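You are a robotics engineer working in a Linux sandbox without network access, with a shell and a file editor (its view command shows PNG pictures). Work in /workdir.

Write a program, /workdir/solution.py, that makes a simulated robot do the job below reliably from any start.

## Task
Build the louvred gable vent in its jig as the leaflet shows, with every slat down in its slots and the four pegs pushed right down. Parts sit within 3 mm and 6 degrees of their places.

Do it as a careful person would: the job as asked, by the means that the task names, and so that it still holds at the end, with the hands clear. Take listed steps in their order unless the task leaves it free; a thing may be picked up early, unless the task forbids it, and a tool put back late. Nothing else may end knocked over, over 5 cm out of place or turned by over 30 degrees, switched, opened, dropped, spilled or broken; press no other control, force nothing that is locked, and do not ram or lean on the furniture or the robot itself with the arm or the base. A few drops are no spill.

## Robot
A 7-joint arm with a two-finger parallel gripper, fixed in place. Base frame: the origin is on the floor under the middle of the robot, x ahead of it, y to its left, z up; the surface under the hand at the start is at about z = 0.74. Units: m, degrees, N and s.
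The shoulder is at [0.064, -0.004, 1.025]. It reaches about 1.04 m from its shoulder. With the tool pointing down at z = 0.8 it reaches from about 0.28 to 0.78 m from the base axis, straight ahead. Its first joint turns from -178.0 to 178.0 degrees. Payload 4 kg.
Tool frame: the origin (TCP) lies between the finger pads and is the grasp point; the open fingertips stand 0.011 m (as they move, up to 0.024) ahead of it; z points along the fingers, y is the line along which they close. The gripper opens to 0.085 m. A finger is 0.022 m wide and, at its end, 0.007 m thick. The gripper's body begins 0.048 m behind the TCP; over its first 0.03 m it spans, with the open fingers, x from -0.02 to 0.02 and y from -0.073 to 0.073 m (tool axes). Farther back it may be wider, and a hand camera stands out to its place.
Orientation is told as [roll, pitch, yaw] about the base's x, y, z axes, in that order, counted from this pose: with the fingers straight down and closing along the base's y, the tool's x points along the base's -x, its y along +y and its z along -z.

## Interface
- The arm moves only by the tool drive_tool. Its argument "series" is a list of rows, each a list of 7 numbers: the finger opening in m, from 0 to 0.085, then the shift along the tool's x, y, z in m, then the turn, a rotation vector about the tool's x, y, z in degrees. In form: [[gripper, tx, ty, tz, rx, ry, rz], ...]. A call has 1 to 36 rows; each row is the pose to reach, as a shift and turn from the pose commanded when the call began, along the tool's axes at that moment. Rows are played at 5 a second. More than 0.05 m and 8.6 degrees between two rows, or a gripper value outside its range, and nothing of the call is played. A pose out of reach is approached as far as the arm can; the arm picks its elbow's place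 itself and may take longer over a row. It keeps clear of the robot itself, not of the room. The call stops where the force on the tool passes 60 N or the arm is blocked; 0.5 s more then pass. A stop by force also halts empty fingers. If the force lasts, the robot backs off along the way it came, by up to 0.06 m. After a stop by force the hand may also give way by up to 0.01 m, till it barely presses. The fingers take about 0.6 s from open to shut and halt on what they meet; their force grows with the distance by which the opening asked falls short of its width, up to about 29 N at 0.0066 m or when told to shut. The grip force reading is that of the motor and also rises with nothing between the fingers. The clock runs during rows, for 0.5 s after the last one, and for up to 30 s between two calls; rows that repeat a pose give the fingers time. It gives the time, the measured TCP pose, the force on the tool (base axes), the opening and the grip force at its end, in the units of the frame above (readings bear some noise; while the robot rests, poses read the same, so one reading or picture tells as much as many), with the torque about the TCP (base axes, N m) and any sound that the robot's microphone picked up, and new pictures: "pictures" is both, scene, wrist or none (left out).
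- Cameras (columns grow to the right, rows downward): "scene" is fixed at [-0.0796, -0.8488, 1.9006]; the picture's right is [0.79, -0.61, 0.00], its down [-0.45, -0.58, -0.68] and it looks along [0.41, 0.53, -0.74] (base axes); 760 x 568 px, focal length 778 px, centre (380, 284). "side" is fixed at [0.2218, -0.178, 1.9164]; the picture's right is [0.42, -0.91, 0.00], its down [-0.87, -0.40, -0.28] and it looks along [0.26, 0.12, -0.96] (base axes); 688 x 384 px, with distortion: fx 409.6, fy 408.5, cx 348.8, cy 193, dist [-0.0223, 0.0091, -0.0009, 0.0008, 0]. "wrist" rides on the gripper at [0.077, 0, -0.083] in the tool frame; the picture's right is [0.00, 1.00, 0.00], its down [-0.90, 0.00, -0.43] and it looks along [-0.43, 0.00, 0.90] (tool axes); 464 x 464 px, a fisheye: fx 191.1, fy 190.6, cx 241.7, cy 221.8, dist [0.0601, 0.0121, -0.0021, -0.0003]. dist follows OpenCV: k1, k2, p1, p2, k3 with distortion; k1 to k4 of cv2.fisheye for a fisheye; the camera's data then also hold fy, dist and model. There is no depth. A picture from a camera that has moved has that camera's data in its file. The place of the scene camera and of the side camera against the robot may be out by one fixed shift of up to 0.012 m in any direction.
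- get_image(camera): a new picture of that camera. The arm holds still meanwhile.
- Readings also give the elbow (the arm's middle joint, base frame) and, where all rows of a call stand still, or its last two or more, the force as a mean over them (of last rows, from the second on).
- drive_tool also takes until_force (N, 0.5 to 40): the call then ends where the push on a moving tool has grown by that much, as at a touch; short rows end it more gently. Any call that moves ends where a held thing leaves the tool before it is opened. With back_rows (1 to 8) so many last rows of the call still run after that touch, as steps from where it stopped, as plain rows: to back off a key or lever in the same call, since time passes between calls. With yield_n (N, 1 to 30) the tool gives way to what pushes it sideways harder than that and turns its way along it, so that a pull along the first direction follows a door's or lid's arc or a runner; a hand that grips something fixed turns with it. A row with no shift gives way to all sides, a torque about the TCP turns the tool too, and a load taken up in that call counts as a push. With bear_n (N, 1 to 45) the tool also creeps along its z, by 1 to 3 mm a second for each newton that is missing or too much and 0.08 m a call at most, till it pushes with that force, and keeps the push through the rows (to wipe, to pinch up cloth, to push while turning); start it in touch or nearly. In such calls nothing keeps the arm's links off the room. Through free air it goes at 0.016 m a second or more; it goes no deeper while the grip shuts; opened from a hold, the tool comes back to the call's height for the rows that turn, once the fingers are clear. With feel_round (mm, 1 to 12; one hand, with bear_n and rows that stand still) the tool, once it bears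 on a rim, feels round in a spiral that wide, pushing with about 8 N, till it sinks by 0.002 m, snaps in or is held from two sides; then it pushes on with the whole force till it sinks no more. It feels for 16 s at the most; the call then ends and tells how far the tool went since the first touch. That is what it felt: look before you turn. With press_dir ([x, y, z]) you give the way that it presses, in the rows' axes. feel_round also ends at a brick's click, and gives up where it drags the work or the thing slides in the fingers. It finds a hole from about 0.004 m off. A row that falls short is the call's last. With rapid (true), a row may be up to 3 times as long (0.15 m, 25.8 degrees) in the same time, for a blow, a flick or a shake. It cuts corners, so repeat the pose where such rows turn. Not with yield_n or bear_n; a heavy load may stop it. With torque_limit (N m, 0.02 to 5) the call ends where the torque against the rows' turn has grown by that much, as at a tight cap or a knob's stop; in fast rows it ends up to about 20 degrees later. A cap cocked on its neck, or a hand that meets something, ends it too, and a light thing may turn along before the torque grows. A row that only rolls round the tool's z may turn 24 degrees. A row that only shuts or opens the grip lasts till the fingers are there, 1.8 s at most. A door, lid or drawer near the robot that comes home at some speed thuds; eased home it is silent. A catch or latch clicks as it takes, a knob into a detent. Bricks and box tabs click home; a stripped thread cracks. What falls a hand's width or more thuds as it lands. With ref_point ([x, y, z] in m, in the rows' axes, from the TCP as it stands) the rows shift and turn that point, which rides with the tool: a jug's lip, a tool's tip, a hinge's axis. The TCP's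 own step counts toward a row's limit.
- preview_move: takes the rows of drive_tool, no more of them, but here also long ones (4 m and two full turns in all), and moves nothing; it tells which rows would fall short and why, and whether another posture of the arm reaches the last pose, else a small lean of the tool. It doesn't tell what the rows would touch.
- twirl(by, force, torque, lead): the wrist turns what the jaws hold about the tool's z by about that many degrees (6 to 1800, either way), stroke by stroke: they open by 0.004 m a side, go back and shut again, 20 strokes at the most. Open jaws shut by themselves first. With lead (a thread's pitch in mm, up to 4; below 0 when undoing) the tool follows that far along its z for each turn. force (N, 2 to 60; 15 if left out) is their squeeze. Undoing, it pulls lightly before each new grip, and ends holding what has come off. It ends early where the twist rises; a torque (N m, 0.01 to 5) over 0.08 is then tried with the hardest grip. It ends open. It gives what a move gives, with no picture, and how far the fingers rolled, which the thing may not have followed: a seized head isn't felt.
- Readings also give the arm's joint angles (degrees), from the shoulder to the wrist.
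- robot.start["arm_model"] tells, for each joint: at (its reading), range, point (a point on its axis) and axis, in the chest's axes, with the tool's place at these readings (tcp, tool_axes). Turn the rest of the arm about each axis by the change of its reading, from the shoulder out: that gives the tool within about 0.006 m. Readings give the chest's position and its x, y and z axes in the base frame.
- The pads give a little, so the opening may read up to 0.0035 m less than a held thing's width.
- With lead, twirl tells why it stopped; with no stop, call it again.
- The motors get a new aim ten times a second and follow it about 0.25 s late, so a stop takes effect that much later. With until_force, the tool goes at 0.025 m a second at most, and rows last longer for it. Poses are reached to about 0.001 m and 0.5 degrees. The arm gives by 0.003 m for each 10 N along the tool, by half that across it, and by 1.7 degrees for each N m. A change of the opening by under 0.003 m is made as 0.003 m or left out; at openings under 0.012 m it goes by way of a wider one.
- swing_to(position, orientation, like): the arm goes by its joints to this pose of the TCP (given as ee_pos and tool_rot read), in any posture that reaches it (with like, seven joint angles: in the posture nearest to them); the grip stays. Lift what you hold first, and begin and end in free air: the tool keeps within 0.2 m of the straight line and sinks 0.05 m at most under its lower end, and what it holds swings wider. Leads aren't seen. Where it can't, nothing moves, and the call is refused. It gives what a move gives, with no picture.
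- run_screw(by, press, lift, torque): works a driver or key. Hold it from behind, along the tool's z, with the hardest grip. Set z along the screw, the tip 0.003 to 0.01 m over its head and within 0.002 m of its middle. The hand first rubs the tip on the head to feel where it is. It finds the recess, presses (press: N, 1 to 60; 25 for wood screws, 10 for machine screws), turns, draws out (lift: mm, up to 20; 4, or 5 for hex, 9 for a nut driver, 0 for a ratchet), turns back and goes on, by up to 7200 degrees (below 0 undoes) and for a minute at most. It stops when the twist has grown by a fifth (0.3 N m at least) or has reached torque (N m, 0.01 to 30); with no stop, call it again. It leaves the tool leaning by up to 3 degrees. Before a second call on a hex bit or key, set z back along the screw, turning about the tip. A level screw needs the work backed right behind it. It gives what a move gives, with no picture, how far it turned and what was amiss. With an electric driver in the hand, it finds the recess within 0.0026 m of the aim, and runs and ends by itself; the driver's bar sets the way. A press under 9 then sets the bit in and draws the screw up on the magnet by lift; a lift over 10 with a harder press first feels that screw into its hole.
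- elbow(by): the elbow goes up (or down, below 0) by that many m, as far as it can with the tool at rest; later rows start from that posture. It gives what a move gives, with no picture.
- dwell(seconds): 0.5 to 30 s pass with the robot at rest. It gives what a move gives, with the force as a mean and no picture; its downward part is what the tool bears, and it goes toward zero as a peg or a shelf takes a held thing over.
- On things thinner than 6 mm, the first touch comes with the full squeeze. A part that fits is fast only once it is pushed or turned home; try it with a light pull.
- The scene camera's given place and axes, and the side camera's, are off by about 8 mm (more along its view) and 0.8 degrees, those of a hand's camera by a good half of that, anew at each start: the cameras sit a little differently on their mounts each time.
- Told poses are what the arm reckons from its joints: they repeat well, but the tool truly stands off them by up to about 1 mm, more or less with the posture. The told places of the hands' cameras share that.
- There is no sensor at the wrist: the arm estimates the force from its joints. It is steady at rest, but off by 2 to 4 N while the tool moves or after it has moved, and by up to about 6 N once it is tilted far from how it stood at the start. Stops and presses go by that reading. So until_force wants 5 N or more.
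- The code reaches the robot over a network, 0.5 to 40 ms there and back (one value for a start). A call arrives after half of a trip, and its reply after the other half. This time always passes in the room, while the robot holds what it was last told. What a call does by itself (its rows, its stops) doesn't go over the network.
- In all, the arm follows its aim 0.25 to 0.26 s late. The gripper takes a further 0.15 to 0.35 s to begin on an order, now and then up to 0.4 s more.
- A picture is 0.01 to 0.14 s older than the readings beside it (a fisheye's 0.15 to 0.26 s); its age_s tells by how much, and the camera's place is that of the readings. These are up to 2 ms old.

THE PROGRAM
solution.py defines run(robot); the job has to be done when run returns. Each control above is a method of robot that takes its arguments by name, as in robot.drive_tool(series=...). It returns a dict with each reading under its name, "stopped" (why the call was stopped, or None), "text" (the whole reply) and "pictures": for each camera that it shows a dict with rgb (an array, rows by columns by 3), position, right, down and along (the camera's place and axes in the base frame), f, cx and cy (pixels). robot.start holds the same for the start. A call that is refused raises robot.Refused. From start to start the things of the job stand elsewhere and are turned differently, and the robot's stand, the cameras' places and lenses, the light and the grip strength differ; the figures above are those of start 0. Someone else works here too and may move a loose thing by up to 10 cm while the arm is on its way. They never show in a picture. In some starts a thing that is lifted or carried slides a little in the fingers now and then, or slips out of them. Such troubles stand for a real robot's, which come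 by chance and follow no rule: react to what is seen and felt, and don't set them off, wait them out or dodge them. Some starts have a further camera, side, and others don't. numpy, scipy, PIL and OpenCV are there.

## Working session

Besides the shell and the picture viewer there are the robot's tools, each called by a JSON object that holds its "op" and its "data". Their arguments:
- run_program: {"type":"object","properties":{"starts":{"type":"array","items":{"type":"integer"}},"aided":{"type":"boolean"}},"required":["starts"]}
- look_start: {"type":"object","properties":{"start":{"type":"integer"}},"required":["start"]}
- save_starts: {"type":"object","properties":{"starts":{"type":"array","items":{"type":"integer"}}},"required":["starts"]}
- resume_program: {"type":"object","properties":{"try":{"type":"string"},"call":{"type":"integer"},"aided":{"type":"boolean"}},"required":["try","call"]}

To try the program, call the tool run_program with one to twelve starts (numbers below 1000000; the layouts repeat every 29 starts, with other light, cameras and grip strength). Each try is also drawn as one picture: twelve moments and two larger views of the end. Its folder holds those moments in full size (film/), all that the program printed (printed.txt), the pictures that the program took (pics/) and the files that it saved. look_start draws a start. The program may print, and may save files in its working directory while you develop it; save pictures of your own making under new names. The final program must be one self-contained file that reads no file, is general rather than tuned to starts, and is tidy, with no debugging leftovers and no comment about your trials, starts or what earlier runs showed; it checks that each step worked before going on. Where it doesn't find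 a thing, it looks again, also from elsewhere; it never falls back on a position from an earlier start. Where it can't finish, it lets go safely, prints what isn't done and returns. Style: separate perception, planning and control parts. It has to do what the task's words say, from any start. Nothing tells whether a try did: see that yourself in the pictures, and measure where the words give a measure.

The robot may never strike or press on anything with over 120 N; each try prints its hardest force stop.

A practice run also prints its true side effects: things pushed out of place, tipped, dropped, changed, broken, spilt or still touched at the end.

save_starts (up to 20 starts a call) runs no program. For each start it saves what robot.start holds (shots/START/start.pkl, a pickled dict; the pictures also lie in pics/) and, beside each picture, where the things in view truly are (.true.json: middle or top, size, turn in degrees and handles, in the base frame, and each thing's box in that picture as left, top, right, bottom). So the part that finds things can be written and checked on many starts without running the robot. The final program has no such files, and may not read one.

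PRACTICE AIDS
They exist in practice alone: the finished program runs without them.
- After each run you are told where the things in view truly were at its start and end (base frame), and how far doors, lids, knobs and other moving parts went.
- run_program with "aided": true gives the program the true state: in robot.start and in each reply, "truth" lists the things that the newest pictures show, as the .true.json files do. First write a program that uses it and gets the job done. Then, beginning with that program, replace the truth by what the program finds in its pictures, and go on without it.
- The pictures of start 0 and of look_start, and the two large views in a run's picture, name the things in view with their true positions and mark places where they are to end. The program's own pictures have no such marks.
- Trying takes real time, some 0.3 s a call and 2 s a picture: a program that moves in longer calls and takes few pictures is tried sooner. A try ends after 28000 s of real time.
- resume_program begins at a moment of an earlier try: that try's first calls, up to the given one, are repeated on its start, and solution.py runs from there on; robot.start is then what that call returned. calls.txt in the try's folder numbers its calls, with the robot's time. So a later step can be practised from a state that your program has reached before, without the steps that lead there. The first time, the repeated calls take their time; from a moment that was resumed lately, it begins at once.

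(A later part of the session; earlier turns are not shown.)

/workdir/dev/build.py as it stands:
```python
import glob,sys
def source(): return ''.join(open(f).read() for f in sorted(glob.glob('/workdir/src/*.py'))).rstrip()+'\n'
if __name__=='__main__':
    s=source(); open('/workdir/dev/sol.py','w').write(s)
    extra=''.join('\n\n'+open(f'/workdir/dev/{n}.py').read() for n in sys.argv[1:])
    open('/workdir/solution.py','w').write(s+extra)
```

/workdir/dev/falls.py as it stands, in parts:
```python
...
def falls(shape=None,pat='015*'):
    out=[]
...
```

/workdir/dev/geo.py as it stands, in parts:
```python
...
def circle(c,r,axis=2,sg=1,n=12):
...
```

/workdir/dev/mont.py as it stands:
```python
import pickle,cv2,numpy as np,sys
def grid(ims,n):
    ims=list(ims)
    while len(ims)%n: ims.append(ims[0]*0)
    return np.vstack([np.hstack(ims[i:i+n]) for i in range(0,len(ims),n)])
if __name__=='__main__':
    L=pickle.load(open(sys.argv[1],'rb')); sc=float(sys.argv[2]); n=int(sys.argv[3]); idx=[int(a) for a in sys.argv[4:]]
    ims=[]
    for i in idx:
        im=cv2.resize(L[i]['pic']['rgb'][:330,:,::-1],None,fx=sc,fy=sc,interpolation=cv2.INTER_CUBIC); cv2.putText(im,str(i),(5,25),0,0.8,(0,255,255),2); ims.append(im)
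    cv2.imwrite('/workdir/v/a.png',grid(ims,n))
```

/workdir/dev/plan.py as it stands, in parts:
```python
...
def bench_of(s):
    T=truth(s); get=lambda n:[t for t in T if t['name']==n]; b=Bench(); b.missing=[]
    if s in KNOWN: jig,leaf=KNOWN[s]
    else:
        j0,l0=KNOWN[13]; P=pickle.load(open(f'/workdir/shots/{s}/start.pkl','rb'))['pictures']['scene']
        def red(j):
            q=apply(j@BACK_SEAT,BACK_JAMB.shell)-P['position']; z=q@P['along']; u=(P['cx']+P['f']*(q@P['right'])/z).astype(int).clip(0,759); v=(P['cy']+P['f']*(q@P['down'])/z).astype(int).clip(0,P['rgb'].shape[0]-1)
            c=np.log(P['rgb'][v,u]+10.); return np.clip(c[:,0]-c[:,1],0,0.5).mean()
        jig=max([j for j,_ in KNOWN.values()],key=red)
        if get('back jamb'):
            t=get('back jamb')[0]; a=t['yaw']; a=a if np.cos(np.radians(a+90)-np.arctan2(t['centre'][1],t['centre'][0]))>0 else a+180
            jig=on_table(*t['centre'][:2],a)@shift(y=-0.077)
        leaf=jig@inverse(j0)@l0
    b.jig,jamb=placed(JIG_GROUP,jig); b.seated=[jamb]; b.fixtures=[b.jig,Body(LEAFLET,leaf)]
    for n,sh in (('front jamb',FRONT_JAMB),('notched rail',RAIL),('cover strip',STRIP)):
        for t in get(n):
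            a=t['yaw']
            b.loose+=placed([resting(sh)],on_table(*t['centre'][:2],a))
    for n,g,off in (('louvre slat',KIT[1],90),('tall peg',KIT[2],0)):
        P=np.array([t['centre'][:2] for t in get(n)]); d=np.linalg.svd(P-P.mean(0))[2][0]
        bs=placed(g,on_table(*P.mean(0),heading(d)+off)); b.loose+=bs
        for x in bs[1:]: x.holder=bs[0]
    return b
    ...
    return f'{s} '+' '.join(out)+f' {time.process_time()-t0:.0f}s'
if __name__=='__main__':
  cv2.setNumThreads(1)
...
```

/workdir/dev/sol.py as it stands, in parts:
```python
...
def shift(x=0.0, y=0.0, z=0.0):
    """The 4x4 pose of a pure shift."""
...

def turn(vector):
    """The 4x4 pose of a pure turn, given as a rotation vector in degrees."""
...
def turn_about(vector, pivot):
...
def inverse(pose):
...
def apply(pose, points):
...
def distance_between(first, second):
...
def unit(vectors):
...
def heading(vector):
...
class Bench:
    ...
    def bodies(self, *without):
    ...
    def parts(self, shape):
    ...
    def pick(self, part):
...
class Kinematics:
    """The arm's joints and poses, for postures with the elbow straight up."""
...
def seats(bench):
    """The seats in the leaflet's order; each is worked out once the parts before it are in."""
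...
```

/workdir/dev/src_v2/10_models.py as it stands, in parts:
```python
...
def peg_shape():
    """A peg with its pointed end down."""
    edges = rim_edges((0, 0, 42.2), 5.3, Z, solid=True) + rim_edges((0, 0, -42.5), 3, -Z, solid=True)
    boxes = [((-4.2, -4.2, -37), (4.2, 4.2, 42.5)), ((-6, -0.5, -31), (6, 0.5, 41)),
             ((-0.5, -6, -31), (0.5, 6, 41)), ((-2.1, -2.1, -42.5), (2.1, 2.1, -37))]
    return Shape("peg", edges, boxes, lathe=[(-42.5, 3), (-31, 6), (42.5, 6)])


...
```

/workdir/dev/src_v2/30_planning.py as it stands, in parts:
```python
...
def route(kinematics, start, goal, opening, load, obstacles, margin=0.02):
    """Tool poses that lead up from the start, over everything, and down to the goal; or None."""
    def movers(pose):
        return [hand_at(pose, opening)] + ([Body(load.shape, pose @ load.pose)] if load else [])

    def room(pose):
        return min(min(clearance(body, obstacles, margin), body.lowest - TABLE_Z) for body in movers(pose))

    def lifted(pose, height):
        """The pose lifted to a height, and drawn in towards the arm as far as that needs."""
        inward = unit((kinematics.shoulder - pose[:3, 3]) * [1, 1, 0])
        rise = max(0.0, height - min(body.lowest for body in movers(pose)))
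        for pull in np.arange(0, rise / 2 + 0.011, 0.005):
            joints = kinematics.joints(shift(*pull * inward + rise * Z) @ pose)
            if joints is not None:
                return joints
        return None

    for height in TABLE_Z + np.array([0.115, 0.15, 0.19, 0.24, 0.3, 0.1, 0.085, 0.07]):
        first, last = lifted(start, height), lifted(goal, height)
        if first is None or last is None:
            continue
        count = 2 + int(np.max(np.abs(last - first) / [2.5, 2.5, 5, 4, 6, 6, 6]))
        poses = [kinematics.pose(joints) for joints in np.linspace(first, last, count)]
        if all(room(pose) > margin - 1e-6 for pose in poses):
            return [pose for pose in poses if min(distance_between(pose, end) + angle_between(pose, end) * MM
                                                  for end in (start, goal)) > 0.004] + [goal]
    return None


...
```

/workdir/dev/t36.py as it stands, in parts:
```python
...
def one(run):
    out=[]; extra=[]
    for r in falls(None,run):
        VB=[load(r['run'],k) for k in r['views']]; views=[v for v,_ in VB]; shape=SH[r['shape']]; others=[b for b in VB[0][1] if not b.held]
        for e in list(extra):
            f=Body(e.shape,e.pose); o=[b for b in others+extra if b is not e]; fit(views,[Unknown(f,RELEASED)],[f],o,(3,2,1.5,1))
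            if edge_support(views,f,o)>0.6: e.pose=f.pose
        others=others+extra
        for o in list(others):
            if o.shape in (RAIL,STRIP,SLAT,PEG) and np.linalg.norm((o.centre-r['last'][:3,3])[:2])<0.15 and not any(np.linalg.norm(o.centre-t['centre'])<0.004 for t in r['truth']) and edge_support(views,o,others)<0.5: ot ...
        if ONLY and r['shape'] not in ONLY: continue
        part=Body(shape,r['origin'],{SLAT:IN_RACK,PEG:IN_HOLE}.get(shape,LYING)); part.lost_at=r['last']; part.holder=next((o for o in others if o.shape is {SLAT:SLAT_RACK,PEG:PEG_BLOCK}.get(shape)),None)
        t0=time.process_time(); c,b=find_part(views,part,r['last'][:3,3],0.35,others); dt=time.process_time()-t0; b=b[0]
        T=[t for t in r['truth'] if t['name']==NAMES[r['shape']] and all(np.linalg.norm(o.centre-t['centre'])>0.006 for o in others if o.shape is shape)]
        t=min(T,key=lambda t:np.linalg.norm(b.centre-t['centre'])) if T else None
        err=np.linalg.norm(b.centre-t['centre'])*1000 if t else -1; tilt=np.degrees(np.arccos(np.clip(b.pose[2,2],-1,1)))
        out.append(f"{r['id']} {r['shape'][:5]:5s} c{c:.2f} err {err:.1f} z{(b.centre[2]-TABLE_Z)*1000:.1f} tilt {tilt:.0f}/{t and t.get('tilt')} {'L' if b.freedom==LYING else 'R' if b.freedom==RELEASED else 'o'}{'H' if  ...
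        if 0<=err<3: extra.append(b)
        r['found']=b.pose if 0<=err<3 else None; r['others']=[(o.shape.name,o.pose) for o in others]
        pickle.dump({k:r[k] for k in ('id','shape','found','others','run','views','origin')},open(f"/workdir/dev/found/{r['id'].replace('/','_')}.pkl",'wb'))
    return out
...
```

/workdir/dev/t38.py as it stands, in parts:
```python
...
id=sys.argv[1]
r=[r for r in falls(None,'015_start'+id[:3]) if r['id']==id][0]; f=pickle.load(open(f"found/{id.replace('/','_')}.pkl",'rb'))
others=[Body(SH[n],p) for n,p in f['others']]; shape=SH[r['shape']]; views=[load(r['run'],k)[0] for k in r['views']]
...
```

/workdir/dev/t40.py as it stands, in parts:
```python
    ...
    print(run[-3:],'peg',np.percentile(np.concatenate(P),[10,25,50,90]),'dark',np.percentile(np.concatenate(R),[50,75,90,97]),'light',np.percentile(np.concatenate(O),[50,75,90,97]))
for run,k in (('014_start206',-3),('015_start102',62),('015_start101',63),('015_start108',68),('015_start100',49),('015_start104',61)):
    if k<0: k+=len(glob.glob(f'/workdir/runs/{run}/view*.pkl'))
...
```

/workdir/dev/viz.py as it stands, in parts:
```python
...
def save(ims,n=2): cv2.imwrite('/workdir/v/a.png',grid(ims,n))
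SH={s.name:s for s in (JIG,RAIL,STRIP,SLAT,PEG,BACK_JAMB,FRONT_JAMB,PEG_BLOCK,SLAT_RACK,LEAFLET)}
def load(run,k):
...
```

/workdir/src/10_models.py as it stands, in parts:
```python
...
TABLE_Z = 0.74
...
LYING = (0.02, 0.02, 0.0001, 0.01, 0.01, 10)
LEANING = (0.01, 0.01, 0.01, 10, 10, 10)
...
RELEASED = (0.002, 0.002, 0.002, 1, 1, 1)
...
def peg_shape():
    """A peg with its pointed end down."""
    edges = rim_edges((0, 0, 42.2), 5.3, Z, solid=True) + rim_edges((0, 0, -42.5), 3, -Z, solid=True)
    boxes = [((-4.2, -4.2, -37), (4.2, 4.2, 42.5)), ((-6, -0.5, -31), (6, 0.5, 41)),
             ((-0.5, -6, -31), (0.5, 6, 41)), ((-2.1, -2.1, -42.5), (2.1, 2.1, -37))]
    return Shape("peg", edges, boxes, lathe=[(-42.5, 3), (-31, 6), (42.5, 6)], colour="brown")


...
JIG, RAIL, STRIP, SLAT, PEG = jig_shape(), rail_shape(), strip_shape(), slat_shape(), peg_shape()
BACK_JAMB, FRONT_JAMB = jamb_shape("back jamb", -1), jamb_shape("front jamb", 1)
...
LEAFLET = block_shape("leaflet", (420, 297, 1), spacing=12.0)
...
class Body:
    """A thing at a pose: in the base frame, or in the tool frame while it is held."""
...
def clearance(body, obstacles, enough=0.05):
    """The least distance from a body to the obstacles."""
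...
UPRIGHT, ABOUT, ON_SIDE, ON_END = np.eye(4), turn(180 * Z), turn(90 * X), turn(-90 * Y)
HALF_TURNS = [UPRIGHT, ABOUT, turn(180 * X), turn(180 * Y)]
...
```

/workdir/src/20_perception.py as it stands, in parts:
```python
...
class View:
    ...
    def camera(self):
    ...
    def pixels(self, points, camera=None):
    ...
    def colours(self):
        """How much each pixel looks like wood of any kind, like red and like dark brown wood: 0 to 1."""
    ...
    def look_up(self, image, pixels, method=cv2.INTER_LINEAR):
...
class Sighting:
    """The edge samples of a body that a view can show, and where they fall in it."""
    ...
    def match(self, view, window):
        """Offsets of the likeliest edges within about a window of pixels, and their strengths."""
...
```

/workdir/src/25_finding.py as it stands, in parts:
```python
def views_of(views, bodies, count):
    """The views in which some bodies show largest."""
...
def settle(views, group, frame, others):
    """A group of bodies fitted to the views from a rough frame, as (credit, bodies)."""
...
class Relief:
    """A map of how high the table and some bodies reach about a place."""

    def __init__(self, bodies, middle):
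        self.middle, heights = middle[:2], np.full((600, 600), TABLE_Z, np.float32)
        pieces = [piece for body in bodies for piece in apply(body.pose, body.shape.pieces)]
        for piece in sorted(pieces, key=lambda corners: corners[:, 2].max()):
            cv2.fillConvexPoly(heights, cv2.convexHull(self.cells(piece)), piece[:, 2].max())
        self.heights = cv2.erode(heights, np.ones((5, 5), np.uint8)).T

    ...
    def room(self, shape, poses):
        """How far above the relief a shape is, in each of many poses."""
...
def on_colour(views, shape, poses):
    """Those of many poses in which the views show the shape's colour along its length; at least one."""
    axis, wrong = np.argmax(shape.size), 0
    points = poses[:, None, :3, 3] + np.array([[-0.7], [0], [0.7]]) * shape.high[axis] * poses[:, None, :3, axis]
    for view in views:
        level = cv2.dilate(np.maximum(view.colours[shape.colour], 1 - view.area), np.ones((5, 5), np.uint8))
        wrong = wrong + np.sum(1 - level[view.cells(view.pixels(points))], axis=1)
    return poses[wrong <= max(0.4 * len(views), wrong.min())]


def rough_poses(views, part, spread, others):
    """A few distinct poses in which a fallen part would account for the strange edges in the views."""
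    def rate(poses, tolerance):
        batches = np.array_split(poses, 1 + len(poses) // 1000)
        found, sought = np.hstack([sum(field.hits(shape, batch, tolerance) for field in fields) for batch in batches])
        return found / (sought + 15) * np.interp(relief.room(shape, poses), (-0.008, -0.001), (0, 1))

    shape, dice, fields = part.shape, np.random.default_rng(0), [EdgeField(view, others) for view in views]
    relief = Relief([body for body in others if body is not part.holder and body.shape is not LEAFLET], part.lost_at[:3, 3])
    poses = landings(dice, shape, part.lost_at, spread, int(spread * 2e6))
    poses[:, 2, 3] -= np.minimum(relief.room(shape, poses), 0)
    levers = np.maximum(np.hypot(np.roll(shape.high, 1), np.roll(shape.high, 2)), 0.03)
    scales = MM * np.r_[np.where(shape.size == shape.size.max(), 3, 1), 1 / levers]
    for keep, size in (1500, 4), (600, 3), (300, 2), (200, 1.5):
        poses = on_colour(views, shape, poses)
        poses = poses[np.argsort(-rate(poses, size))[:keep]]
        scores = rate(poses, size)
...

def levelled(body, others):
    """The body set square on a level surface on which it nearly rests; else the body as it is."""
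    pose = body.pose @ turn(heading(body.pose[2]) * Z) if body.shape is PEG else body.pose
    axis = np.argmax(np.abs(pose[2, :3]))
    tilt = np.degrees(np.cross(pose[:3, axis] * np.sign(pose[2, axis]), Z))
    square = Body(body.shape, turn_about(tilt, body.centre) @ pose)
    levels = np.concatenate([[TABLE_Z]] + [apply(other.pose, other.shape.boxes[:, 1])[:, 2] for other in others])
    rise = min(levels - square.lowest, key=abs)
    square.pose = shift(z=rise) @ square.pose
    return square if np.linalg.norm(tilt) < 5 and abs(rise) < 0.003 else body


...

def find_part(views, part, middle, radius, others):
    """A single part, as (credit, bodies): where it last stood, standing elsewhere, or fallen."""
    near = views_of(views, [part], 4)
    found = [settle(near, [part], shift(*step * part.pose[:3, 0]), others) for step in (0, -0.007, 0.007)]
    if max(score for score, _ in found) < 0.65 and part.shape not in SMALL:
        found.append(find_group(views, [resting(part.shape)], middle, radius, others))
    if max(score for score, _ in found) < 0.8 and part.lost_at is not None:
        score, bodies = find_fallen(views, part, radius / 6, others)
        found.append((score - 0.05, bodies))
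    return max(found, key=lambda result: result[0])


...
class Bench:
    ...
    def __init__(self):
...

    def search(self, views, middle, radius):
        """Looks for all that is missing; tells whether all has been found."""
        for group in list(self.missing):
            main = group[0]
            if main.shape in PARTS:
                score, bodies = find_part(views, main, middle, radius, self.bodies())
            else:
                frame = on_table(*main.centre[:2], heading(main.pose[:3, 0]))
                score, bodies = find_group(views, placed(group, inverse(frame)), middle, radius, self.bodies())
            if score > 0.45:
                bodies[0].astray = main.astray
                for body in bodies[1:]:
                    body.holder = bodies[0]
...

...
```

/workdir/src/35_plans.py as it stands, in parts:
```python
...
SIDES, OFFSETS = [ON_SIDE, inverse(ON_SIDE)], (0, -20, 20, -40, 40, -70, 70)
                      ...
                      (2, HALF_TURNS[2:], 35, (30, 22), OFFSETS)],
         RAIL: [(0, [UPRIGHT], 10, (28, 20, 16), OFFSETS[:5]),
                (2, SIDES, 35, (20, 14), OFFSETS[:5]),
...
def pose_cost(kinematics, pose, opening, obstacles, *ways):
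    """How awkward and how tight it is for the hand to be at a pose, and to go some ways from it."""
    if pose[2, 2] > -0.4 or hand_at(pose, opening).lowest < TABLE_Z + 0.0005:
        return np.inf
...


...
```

```bash
cd /workdir/dev; python3 - <<'E'
p='/workdir/src/25_finding.py'; s=open(p).read()
a=s.index('def levelled'); b=s.index('def find_part')
s=s[:a]+'''def laid_level(shape, pose, relief):
    """A body that rests square on the relief, as near to a pose as it can."""
    pose = pose @ turn(heading(pose[2]) * Z) if shape is PEG else pose
    axis = np.argmax(np.abs(pose[2, :3]))
    pose = turn_about(np.degrees(np.cross(pose[:3, axis] * np.sign(pose[2, axis]), Z)), pose[:3, 3]) @ pose
    return Body(shape, shift(z=-relief.room(shape, pose[None])[0]) @ pose)


def find_fallen(views, part, spread, others):
    """A part that has come to rest anyhow about where it went missing, as (credit, bodies)."""
    shape, relief, found = part.shape, Relief(others, part.lost_at), []
    flips = {FRONT_JAMB: HALF_TURNS, RAIL: HALF_TURNS[::2], PEG: HALF_TURNS[::2]}.get(shape, [UPRIGHT])
    for pose, flip in itertools.product(rough_poses(views, part, spread, others), flips):
        leaning = Body(shape, pose @ flip, LEANING)
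        if part.holder and clearance(leaning, [part.holder]) < -0.002:
            leaning.holder = part.holder
        near = views_of(views, [leaning], 4)
        score, (leaning,) = settle(near, [leaning], UPRIGHT, others)
        leaning.freedom = RELEASED
        found += [(0.9 * score, [leaning]), settle(near, [laid_level(shape, leaning.pose, relief)], UPRIGHT, others)]
    return max(found, key=lambda result: result[0])


'''+s[b:]
s=s.replace('''    def __init__(self, bodies, middle):
        self.middle, heights = middle[:2], np.full((600, 600), TABLE_Z, np.float32)
        pieces = [piece for body in bodies for piece in apply(body.pose, body.shape.pieces)]''','''    def __init__(self, bodies, place):
        self.middle, heights = place[:2, 3], np.full((600, 600), TABLE_Z, np.float32)
        pieces = [piece for body in bodies if body.shape is not LEAFLET
                  for piece in apply(body.pose, body.shape.pieces)]''')
s=s.replace("Relief([body for body in others if body is not part.holder and body.shape is not LEAFLET], part.lost_at[:3, 3])","Relief([body for body in others if body is not part.holder], part.lost_at)")
s=s.replace('''        score, bodies = find_fallen(views, part, radius / 6, others)
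        found.append((score - 0.05, bodies))''','''        found.append(find_fallen(views, part, radius / 6, others))''')
open(p,'w').write(s)
p='t36.py'; s=open(p).read()
s=s.replace("        if 0<=err<3: extra.append(b)","        if 0<=err<3: extra.append(b); c2,b2=find_part(views,part,r['last'][:3,3],0.35,others+[b]); out[-1]+=f' false {c2:.2f}'")
open(p,'w').write(s)
E
python3 build.py; OMP_NUM_THREADS=1 timeout 575 python3 t36.py peg slat
```

```text
100/048 peg   c0.55 err 0.3 z6.0 tilt 90/90 L 3s false 0.25
100/055 peg   c0.53 err 0.9 z50.7 tilt 8/7 RH 2s false 0.28
101/025 slat  c0.75 err 0.8 z35.5 tilt 0/0 oH 11s false 0.47
101/032 slat  c0.59 err 0.7 z54.0 tilt 1/0 R 12s false 0.49
101/055 peg   c0.53 err 0.5 z42.5 tilt 0/0 L 3s false 0.39
101/062 peg   c0.43 err 4.5 z10.0 tilt 89/90 R 4s <<<<
102/025 slat  c0.81 err 0.6 z35.9 tilt 0/0 oH 0s false 0.37
102/032 slat  c0.51 err 261.6 z39.9 tilt 0/37 L 10s <<<<
102/060 peg   c0.61 err 0.4 z18.0 tilt 90/90 L 4s false 0.31
102/067 peg   c0.59 err 0.7 z42.6 tilt 0/0 L 3s false 0.31
103/048 peg   c0.47 err 0.6 z50.6 tilt 0/0 oH 3s false 0.23
103/055 peg   c0.47 err 0.7 z74.6 tilt 0/1 L 3s false 0.24
104/025 slat  c0.73 err 0.5 z27.9 tilt 0/0 L 13s false 0.33
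104/032 slat  c0.67 err 0.7 z54.5 tilt 35/36 R 14s false 0.32
104/060 peg   c0.57 err 0.7 z11.2 tilt 83/80 R 3s false 0.25
104/067 peg   c0.49 err 0.7 z42.5 tilt 0/0 L 3s false 0.37
105/025 slat  c0.75 err 0.3 z28.0 tilt 0/0 L 10s false 0.56
107/025 slat  c0.75 err 1.1 z36.0 tilt 0/0 oH 9s false 0.39
107/032 slat  c0.80 err 1.0 z10.3 tilt 79/79 R 12s false 0.34
107/060 peg   c0.55 err 1.2 z42.5 tilt 0/0 L 3s false 0.26
107/067 peg   c0.51 err 0.7 z42.5 tilt 0/0 L 3s false 0.23
108/025 slat  c0.83 err 0.4 z3.8 tilt 90/90 L 12s false 0.42
108/032 slat  c0.76 err 0.8 z35.7 tilt 0/0 oH 10s false 0.42
108/060 peg   c0.55 err 0.6 z61.4 tilt 28/29 RH 3s false 0.31
108/067 peg   c0.48 err 3.3 z5.9 tilt 90/90 L 4s <<<<
109/025 slat  c0.77 err 1.4 z35.6 tilt 0/0 oH 9s false 0.42
109/032 slat  c0.91 err 1.4 z3.8 tilt 90/90 L 9s false 0.51
109/054 peg   c0.65 err 1.0 z6.0 tilt 90/90 L 3s false 0.40
109/061 peg   c0.49 err 1.2 z50.5 tilt 1/1 oH 2s false 0.26
110/025 slat  c0.67 err 0.8 z35.8 tilt 0/0 oH 10s false 0.43
110/032 slat  c0.63 err 0.8 z35.7 tilt 0/0 oH 11s false 0.55
110/060 peg   c0.57 err 0.4 z18.0 tilt 90/90 L 4s false 0.39
110/067 peg   c0.31 err 0.6 z50.7 tilt 0/0 oH 3s false 0.27
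```

```bash
cd /workdir/dev; python3 - <<'E'
p='/workdir/src/10_models.py'; s=open(p).read()
s=s.replace(', (42.5, 6)], colour="brown")',', (42.5, 6)])')
open(p,'w').write(s)
p='/workdir/src/25_finding.py'; s=open(p).read()
s=s.replace('''    axis, wrong = np.argmax(shape.size), 0
''','''    axis, colour, wrong = np.argmax(shape.size), "brown" if shape is PEG else shape.colour, 0
''')
s=s.replace("np.maximum(view.colours[shape.colour], 1 - view.area)","np.maximum(view.colours[colour], 1 - view.area)")
open(p,'w').write(s)
E
python3 build.py; OMP_NUM_THREADS=1 timeout 575 python3 t36.py peg
```

```text
100/048 peg   c0.63 err 0.3 z6.0 tilt 90/90 L 3s false 0.26
100/055 peg   c0.70 err 0.7 z50.7 tilt 8/7 RH 2s false 0.40
101/055 peg   c0.71 err 0.5 z42.5 tilt 0/0 L 3s false 0.35
101/062 peg   c0.46 err 3.2 z8.1 tilt 94/90 R 3s <<<<
102/060 peg   c0.71 err 0.4 z18.0 tilt 90/90 L 3s false 0.37
102/067 peg   c0.75 err 0.7 z42.6 tilt 0/0 L 3s false 0.36
103/048 peg   c0.60 err 0.6 z50.6 tilt 0/0 oH 3s false 0.24
103/055 peg   c0.52 err 0.7 z74.6 tilt 0/1 L 3s false 0.37
104/060 peg   c0.63 err 0.7 z11.5 tilt 82/80 R 3s false 0.62
104/067 peg   c0.73 err 0.7 z42.5 tilt 0/0 L 3s false 0.40

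107/060 peg   c0.70 err 1.3 z42.5 tilt 0/0 L 3s false 0.28
107/067 peg   c0.71 err 0.7 z42.5 tilt 0/0 L 3s false 0.47
108/060 peg   c0.64 err 0.6 z61.2 tilt 27/29 RH 3s false 0.34
108/067 peg   c0.57 err 3.3 z5.9 tilt 90/90 L 4s <<<<
109/054 peg   c0.77 err 1.3 z6.0 tilt 90/90 L 3s false 0.30
109/061 peg   c0.83 err 1.2 z50.5 tilt 1/1 oH 0s false 0.36
110/060 peg   c0.70 err 0.4 z18.0 tilt 90/90 L 4s false 0.45
110/067 peg   c0.42 err 0.6 z50.7 tilt 0/0 oH 3s false 0.24
```

```bash
cd /workdir/dev; cat > t41.py <<'E'
from falls import *
ims=[]
def ends(views,b,others):
    f=s=0
    for v in views:
        seen=Sighting(v,b,[b,*others],0.6); o,w=seen.match(v,1.0); m=(np.abs(seen.rows[:,2])>0.034)
        f+=np.sum((np.minimum(1,2.5*w)*np.exp(-o**2/1.5))[m]); s+=m.sum()
    return f/max(s,1)
def fill(views,b):
    # brown in the corners that the taper leaves free, against the same at the head
    r=[]
    for sg in (1,-1):
        t=n=0
        for v in views:
            eye=apply(inverse(b.pose),v.camera[:3,3]); side=unit(np.cross(Z,eye))
            P=np.array([h*sg*Z+k*side for h in (0.036,0.038,0.04) for k in (-0.005,-0.0045,0.0045,0.005)]); u=v.pixels(apply(b.pose,P)); a=v.look_up(v.area,u,cv2.INTER_NEAREST)
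            t+=(v.look_up(v.colours['brown'],u)*a).sum(); n+=a.sum()
        r.append(t/max(n,1))
    return r[0]-r[1]
for id in '100/048 102/060 104/060 109/054 110/060 108/060 101/055 102/067'.split():
    r=[r for r in falls(None,'015_start'+id[:3]) if r['id']==id][0]; f=pickle.load(open(f"found/{id.replace('/','_')}.pkl",'rb'))
    others=[Body(SH[n],p) for n,p in f['others']]; views=[load(r['run'],k)[0] for k in r['views']]
    R=[settle(views,[Body(PEG,f['found']@fl,LYING)],UPRIGHT,others) for fl in HALF_TURNS[::2]]
    print(id,[(round(c,2),round(ends(views,b[0],others),2),round(fill(views,b[0]),2)) for c,b in R])
    b=R[0][1][0]
    for v in views_of(views,[b],2):
        u=v.pixels(b.centre); x=int(np.clip(u[0]-50,0,364)); y=int(np.clip(u[1]-50,0,236))
        im=cv2.resize(v.rgb[y:y+100,x:x+100,::-1],None,fx=3.5,fy=3.5,interpolation=cv2.INTER_CUBIC); t=v.pixels(apply(b.pose,-0.05*Z))-[x,y]
        cv2.circle(im,tuple((t*3.5).astype(int)),4,(255,0,255),-1); cv2.putText(im,id,(3,18),0,0.6,(0,255,255),2); ims.append(im)
save(ims,4)
E
python3 t41.py
```

```text
100/048 [(np.float64(0.63), np.float64(0.63), np.float64(0.6)), (np.float64(0.52), np.float64(0.49), np.float64(-0.6))]
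102/060 [(np.float64(0.71), np.float64(0.85), np.float64(0.32)), (np.float64(0.64), np.float64(0.72), np.float64(-0.23))]
104/060 [(np.float64(0.7), np.float64(0.76), np.float64(0.36)), (np.float64(0.61), np.float64(0.63), np.float64(-0.31))]
109/054 [(np.float64(0.75), np.float64(0.74), np.float64(0.37)), (np.float64(0.69), np.float64(0.66), np.float64(-0.37))]
110/060 [(np.float64(0.7), np.float64(0.68), np.float64(0.12)), (np.float64(0.64), np.float64(0.6), np.float64(-0.07))]
108/060 [(np.float64(0.0), np.float64(0.71), np.float64(0.21)), (np.float64(0.0), np.float64(0.34), np.float64(-0.19))]
101/055 [(np.float64(0.72), np.float64(0.68), np.float64(0.75)), (np.float64(0.48), np.float64(0.49), np.float64(-0.75))]
102/067 [(np.float64(0.75), np.float64(0.76), np.float64(0.66)), (np.float64(0.38), np.float64(0.45), np.float64(-0.69))]
```

View /workdir/v/a.png

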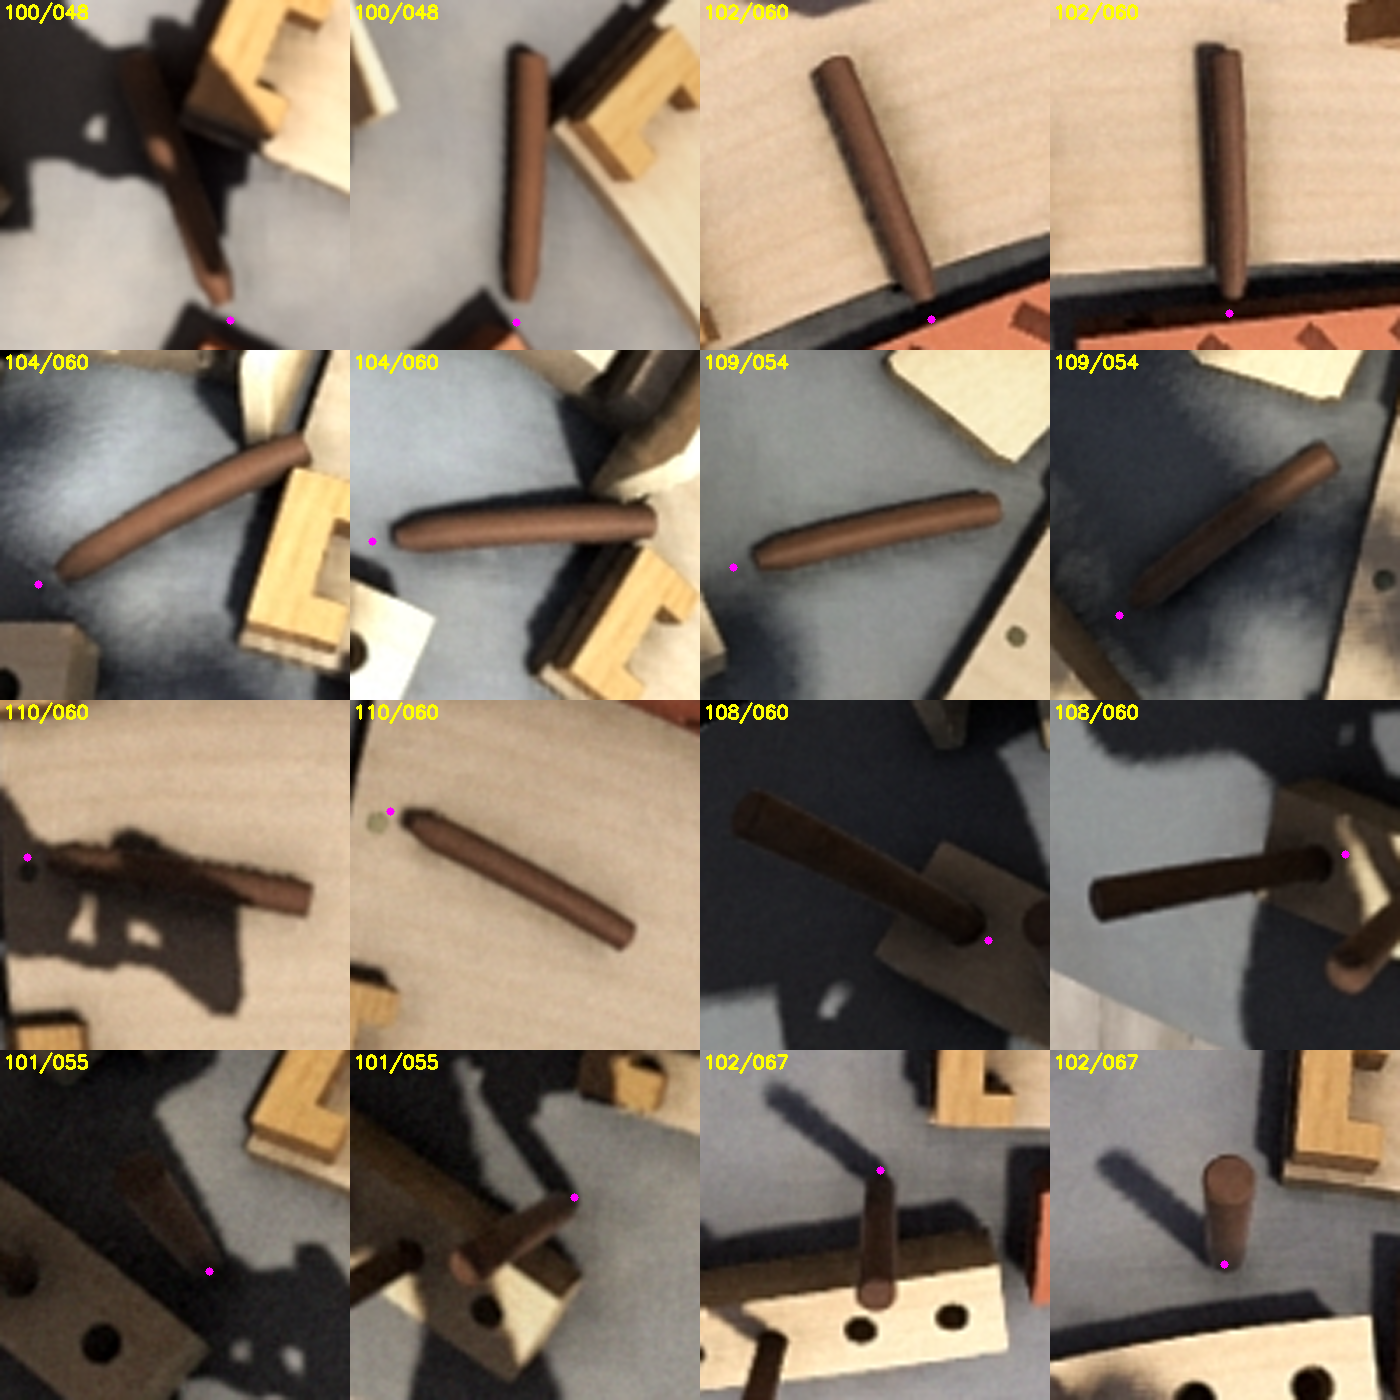

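```bash
cd /workdir/dev; python3 - <<'E'
p='/workdir/src/35_plans.py'; s=open(p).read()
s=s.replace("RAIL: [(0, [UPRIGHT], 10, (28, 20, 16), OFFSETS[:5]),","RAIL: [(0, [UPRIGHT], 10, (20, 16, 13), OFFSETS[:5]),")
s=s.replace("if pose[2, 2] > -0.4 or","if pose[2, 2] > -0.25 or")
open(p,'w').write(s)
p='/workdir/src/30_planning.py'; s=open(p).read()
s=s.replace("[0.115, 0.15, 0.19, 0.24, 0.3, 0.1, 0.085, 0.07]","[0.115, 0.15, 0.19, 0.24, 0.3, 0.36, 0.1, 0.085, 0.07, 0.05]")
open(p,'w').write(s)
p='/workdir/src/25_finding.py'; s=open(p).read()
s=s.replace('''    def search(self, views, middle, radius):
        """Looks for all that is missing; tells whether all has been found."""''','''    def search(self, views, middle, radius, needed):
        """Looks for all that is missing, and takes in what has the needed credit; tells whether that is all."""''')
s=s.replace("if score > 0.45:","if score > needed:")
open(p,'w').write(s)
E
python3 build.py; OMP_NUM_THREADS=1 timeout 570 python3 t36.py rail >/dev/null;  OMP_NUM_THREADS=1 timeout 570 python3 t33.py | grep -v "up\[.* 1.  \] seat"
```

```text
{'front jamb': 1064, 'rail': 472, 'cover strip': 195, 'slat': 150, 'peg': 112}
100/018 front z 12 up[0. 1. 0.] park c3.3 w50 lean30/60 s0  | seat c1.0 w24 lean60/30 s0 A 7s
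100/027 rail  z 25 up[-0. -0.  1.] seat c1.7 w24 lean10/10 s0  0s
100/034 rail  z 25 up[ 0. -0.  1.] seat c1.7 w24 lean10/10 s0  0s
100/041 cover z 16 up[0. 1. 0.] park c2.6 w15 lean35/55 s0 R | seat c0.4 w32 lean75/15 s0 A 6s
100/048 peg   z  6 up[ 1.  0. -0.] NONE take=0 1s
100/055 peg   z 51 up[ 0.13 -0.02  0.99] seat c0.5 w12 lean8/0 s10  0s
101/018 front z 12 up[-0.  1.  0.] park c2.7 w50 lean40/50 s0  | seat c0.0 w24 lean70/20 s0 A 7s
101/025 slat  z 35 up[-0.  0.  1.] seat c0.3 w8 lean0/45 s0  0s
101/039 rail  z 25 up[-0. -0.  1.] seat c1.7 w24 lean10/10 s0  0s
101/046 rail  z 25 up[-0.12  0.99  0.03] park c2.6 w50 lean13/70 s0  | seat c1.9 w24 lean75/15 s0  6s
101/055 peg   z 43 up[ 0. -0.  1.] seat c0.5 w12 lean0/0 s10  0s
102/018 front z 12 up[-0.  1. -0.] park c5.1 w50 lean40/50 s0  | seat c0.0 w24 lean70/20 s0 A 20s
102/025 slat  z 36 up[0. 0. 1.] seat c0.3 w8 lean0/45 s0  0s
102/039 rail  z 12 up[0. 1. 0.] park c2.8 w50 lean40/50 s0  | seat c1.9 w24 lean75/15 s0  6s
102/053 cover z  7 up[0. 0. 1.] seat c0.2 w32 lean10/10 s0  0s
102/060 peg   z 18 up[1. 0. 0.] NONE take=0 6s
102/067 peg   z 43 up[0. 0. 1.] seat c0.5 w12 lean0/0 s10  0s
103/018 front z 25 up[0. 0. 1.] seat c0.5 w24 lean15/15 s0  0s
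103/034 rail  z 24 up[-0.   -0.82  0.57] NONE take=0 4s
103/041 cover z  7 up[ 0. -0.  1.] seat c0.2 w32 lean10/10 s0  0s
103/055 peg   z 75 up[0. 0. 1.] seat c0.5 w12 lean0/0 s10  0s
104/018 front z 18 up[-0.   -0.97  0.26] park c3.4 w50 lean29/65 s0  | seat c0.0 w24 lean70/20 s0  5s
104/025 slat  z 28 up[-0.  0.  1.] seat c0.0 w8 lean0/45 s0  0s
104/032 slat  z 55 up[0.26 0.52 0.82] seat c0.0 w8 lean35/45 s0  0s
104/046 rail  z 25 up[ 0. -0.  1.] seat c4.0 w24 lean10/10 s0  1s
104/053 cover z  7 up[0. 0. 1.] seat c0.2 w32 lean10/10 s0  0s
104/060 peg   z 12 up[-0.98  0.11  0.14] seat c7.2 w12 lean24/75 s42  2s
104/067 peg   z 43 up[0. 0. 1.] seat c0.7 w12 lean5/5 s10  0s
105/018 front z 12 up[-0.  1.  0.] park c3.1 w50 lean40/50 s0  | seat c0.0 w24 lean70/20 s0 A 6s
105/025 slat  z 28 up[0. 0. 1.] seat c0.0 w8 lean0/45 s0  0s
107/018 front z 12 up[ 0. -1.  0.] park c3.2 w50 lean40/50 s0  | seat c0.0 w24 lean70/20 s0 A 7s
107/025 slat  z 36 up[0. 0. 1.] seat c0.3 w8 lean0/45 s0  0s
107/032 slat  z 10 up[-0.02  0.98  0.19] park c6.0 w56 lean35/55 s0 R | seat c1.3 w8 lean70/48 s10  5s
107/039 rail  z 25 up[0. 0. 1.] seat c1.7 w24 lean10/10 s0  0s
107/046 rail  z 12 up[-0.  1. -0.] park c5.3 w50 lean15/75 s0  | seat c1.9 w24 lean75/15 s0  17s
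107/053 cover z  7 up[0. 0. 1.] seat c0.2 w32 lean10/10 s0  0s
107/060 peg   z 43 up[0. 0. 1.] seat c0.5 w12 lean0/0 s10  0s
107/067 peg   z 43 up[ 0. -0.  1.] seat c0.5 w12 lean0/0 s10  0s
108/018 front z 25 up[-0.  0.  1.] seat c0.0 w24 lean20/20 s0  0s
108/025 slat  z  4 up[ 0. -1. -0.] NONE take=0 1s
108/032 slat  z 36 up[0. 0. 1.] seat c0.4 w8 lean0/45 s0  0s
108/039 rail  z 53 up[ 0.29 -0.96  0.02] NONE take=10 6s
108/046 rail  z 25 up[-0. -0.  1.] NONE take=0 2s
108/053 cover z  7 up[0. 0. 1.] seat c0.2 w32 lean10/10 s0  0s
108/060 peg   z 61 up[-0.34 -0.31  0.89] seat c0.5 w12 lean27/0 s10  0s
109/018 front z 12 up[ 0. -1. -0.] park c3.6 w50 lean20/70 s0  | seat c1.9 w24 lean55/35 s0 A 8s
109/025 slat  z 36 up[0. 0. 1.] seat c0.2 w8 lean0/45 s0  0s
109/032 slat  z  4 up[-0.  1. -0.] NONE take=0 1s
109/039 rail  z 25 up[ 0. -0.  1.] seat c4.0 w24 lean5/5 s0  1s
109/047 cover z  7 up[ 0. -0.  1.] seat c0.2 w32 lean10/10 s0  0s
109/054 peg   z  6 up[ 1.  0. -0.] seat c5.2 w12 lean15/75 s30  1s
110/018 front z 12 up[ 0. -1. -0.] park c3.1 w50 lean35/55 s0  | seat c0.0 w24 lean70/20 s0 A 8s
110/025 slat  z 36 up[-0. -0.  1.] seat c0.3 w8 lean0/45 s0  0s
110/032 slat  z 36 up[-0. -0.  1.] seat c0.3 w8 lean0/45 s0  0s
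110/039 rail  z 55 up[ 0.24 -0.93  0.29] park c3.6 w50 lean34/75 s0  | seat c2.4 w24 lean75/15 s0  23s
110/046 rail  z 12 up[-0. -1. -0.] NONE take=0 3s
110/053 cover z 16 up[-0. -1. -0.] park c2.2 w15 lean40/50 s0  | seat c0.4 w32 lean75/15 s0  3s
110/060 peg   z 18 up[ 1. -0. -0.] NONE take=0 7s
110/067 peg   z 51 up[0. 0. 1.] seat c0.7 w12 lean5/5 s10  0s
```

```bash
cd /workdir/dev; cat > t42.py <<'E'
from plan import *
from viz import SH, pp, save
def scene(id):
    r=pickle.load(open(f"/workdir/dev/found/{id.replace('/','_')}.pkl",'rb'))
    s=int(r['id'][:3])%29; K=Kinematics(pickle.load(open(f'/workdir/shots/{s}/start.pkl','rb'))); b=bench_of(s)
    shape=SH[r['shape']]; part=Body(shape,r['found'],LEANING); part.astray=True
    mine=min(b.parts(shape),key=lambda p:distance_between(p.pose,r['origin']))
    for seat in seats(b):
        if seat.shape is shape: break
        b.pick(b.parts(seat.shape)[0]); b.seated.append(Body(seat.shape,seat.pose))
    b.pick(mine); b.loose.append(part); return K,b,part,seat
def top(bodies,part,id,extra=(),R=0.25):
    im=np.full((450,450,3),255,np.uint8); c=part.centre
    px=lambda P:((P[:,:2]-c[:2])*[1,-1]*225/R+225).astype(np.int32)
    for o in sorted(bodies,key=lambda o:o.highest if o.shape is not LEAFLET else 0):
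        for piece in apply(o.pose,o.shape.pieces):
            g=int(np.clip(230-(piece[:,2].max()-TABLE_Z)*2000,0,230)); cv2.fillConvexPoly(im,cv2.convexHull(px(piece)),(g,g,g) if o is not part else (0,0,255))
    for o in extra:
        for piece in apply(o.pose,o.shape.pieces): cv2.polylines(im,[cv2.convexHull(px(piece))],True,(255,0,0))
    cv2.line(im,(225,225),tuple(px((c*[0.8,0.8,1])[None])[0]),(0,160,0)); cv2.putText(im,id,(3,18),0,0.6,(200,0,0),2); return im
if __name__=='__main__':
    ims=[]
    for id in sys.argv[1:]:
        K,b,part,seat=scene(id); ims.append(top(b.bodies(),part,id))
    save(ims,4)
E
python3 t42.py 100/048 102/060 103/034 108/025 108/039 108/046 109/032 110/046 104/060 109/054 107/032 100/041
```

```text
(no output)
```

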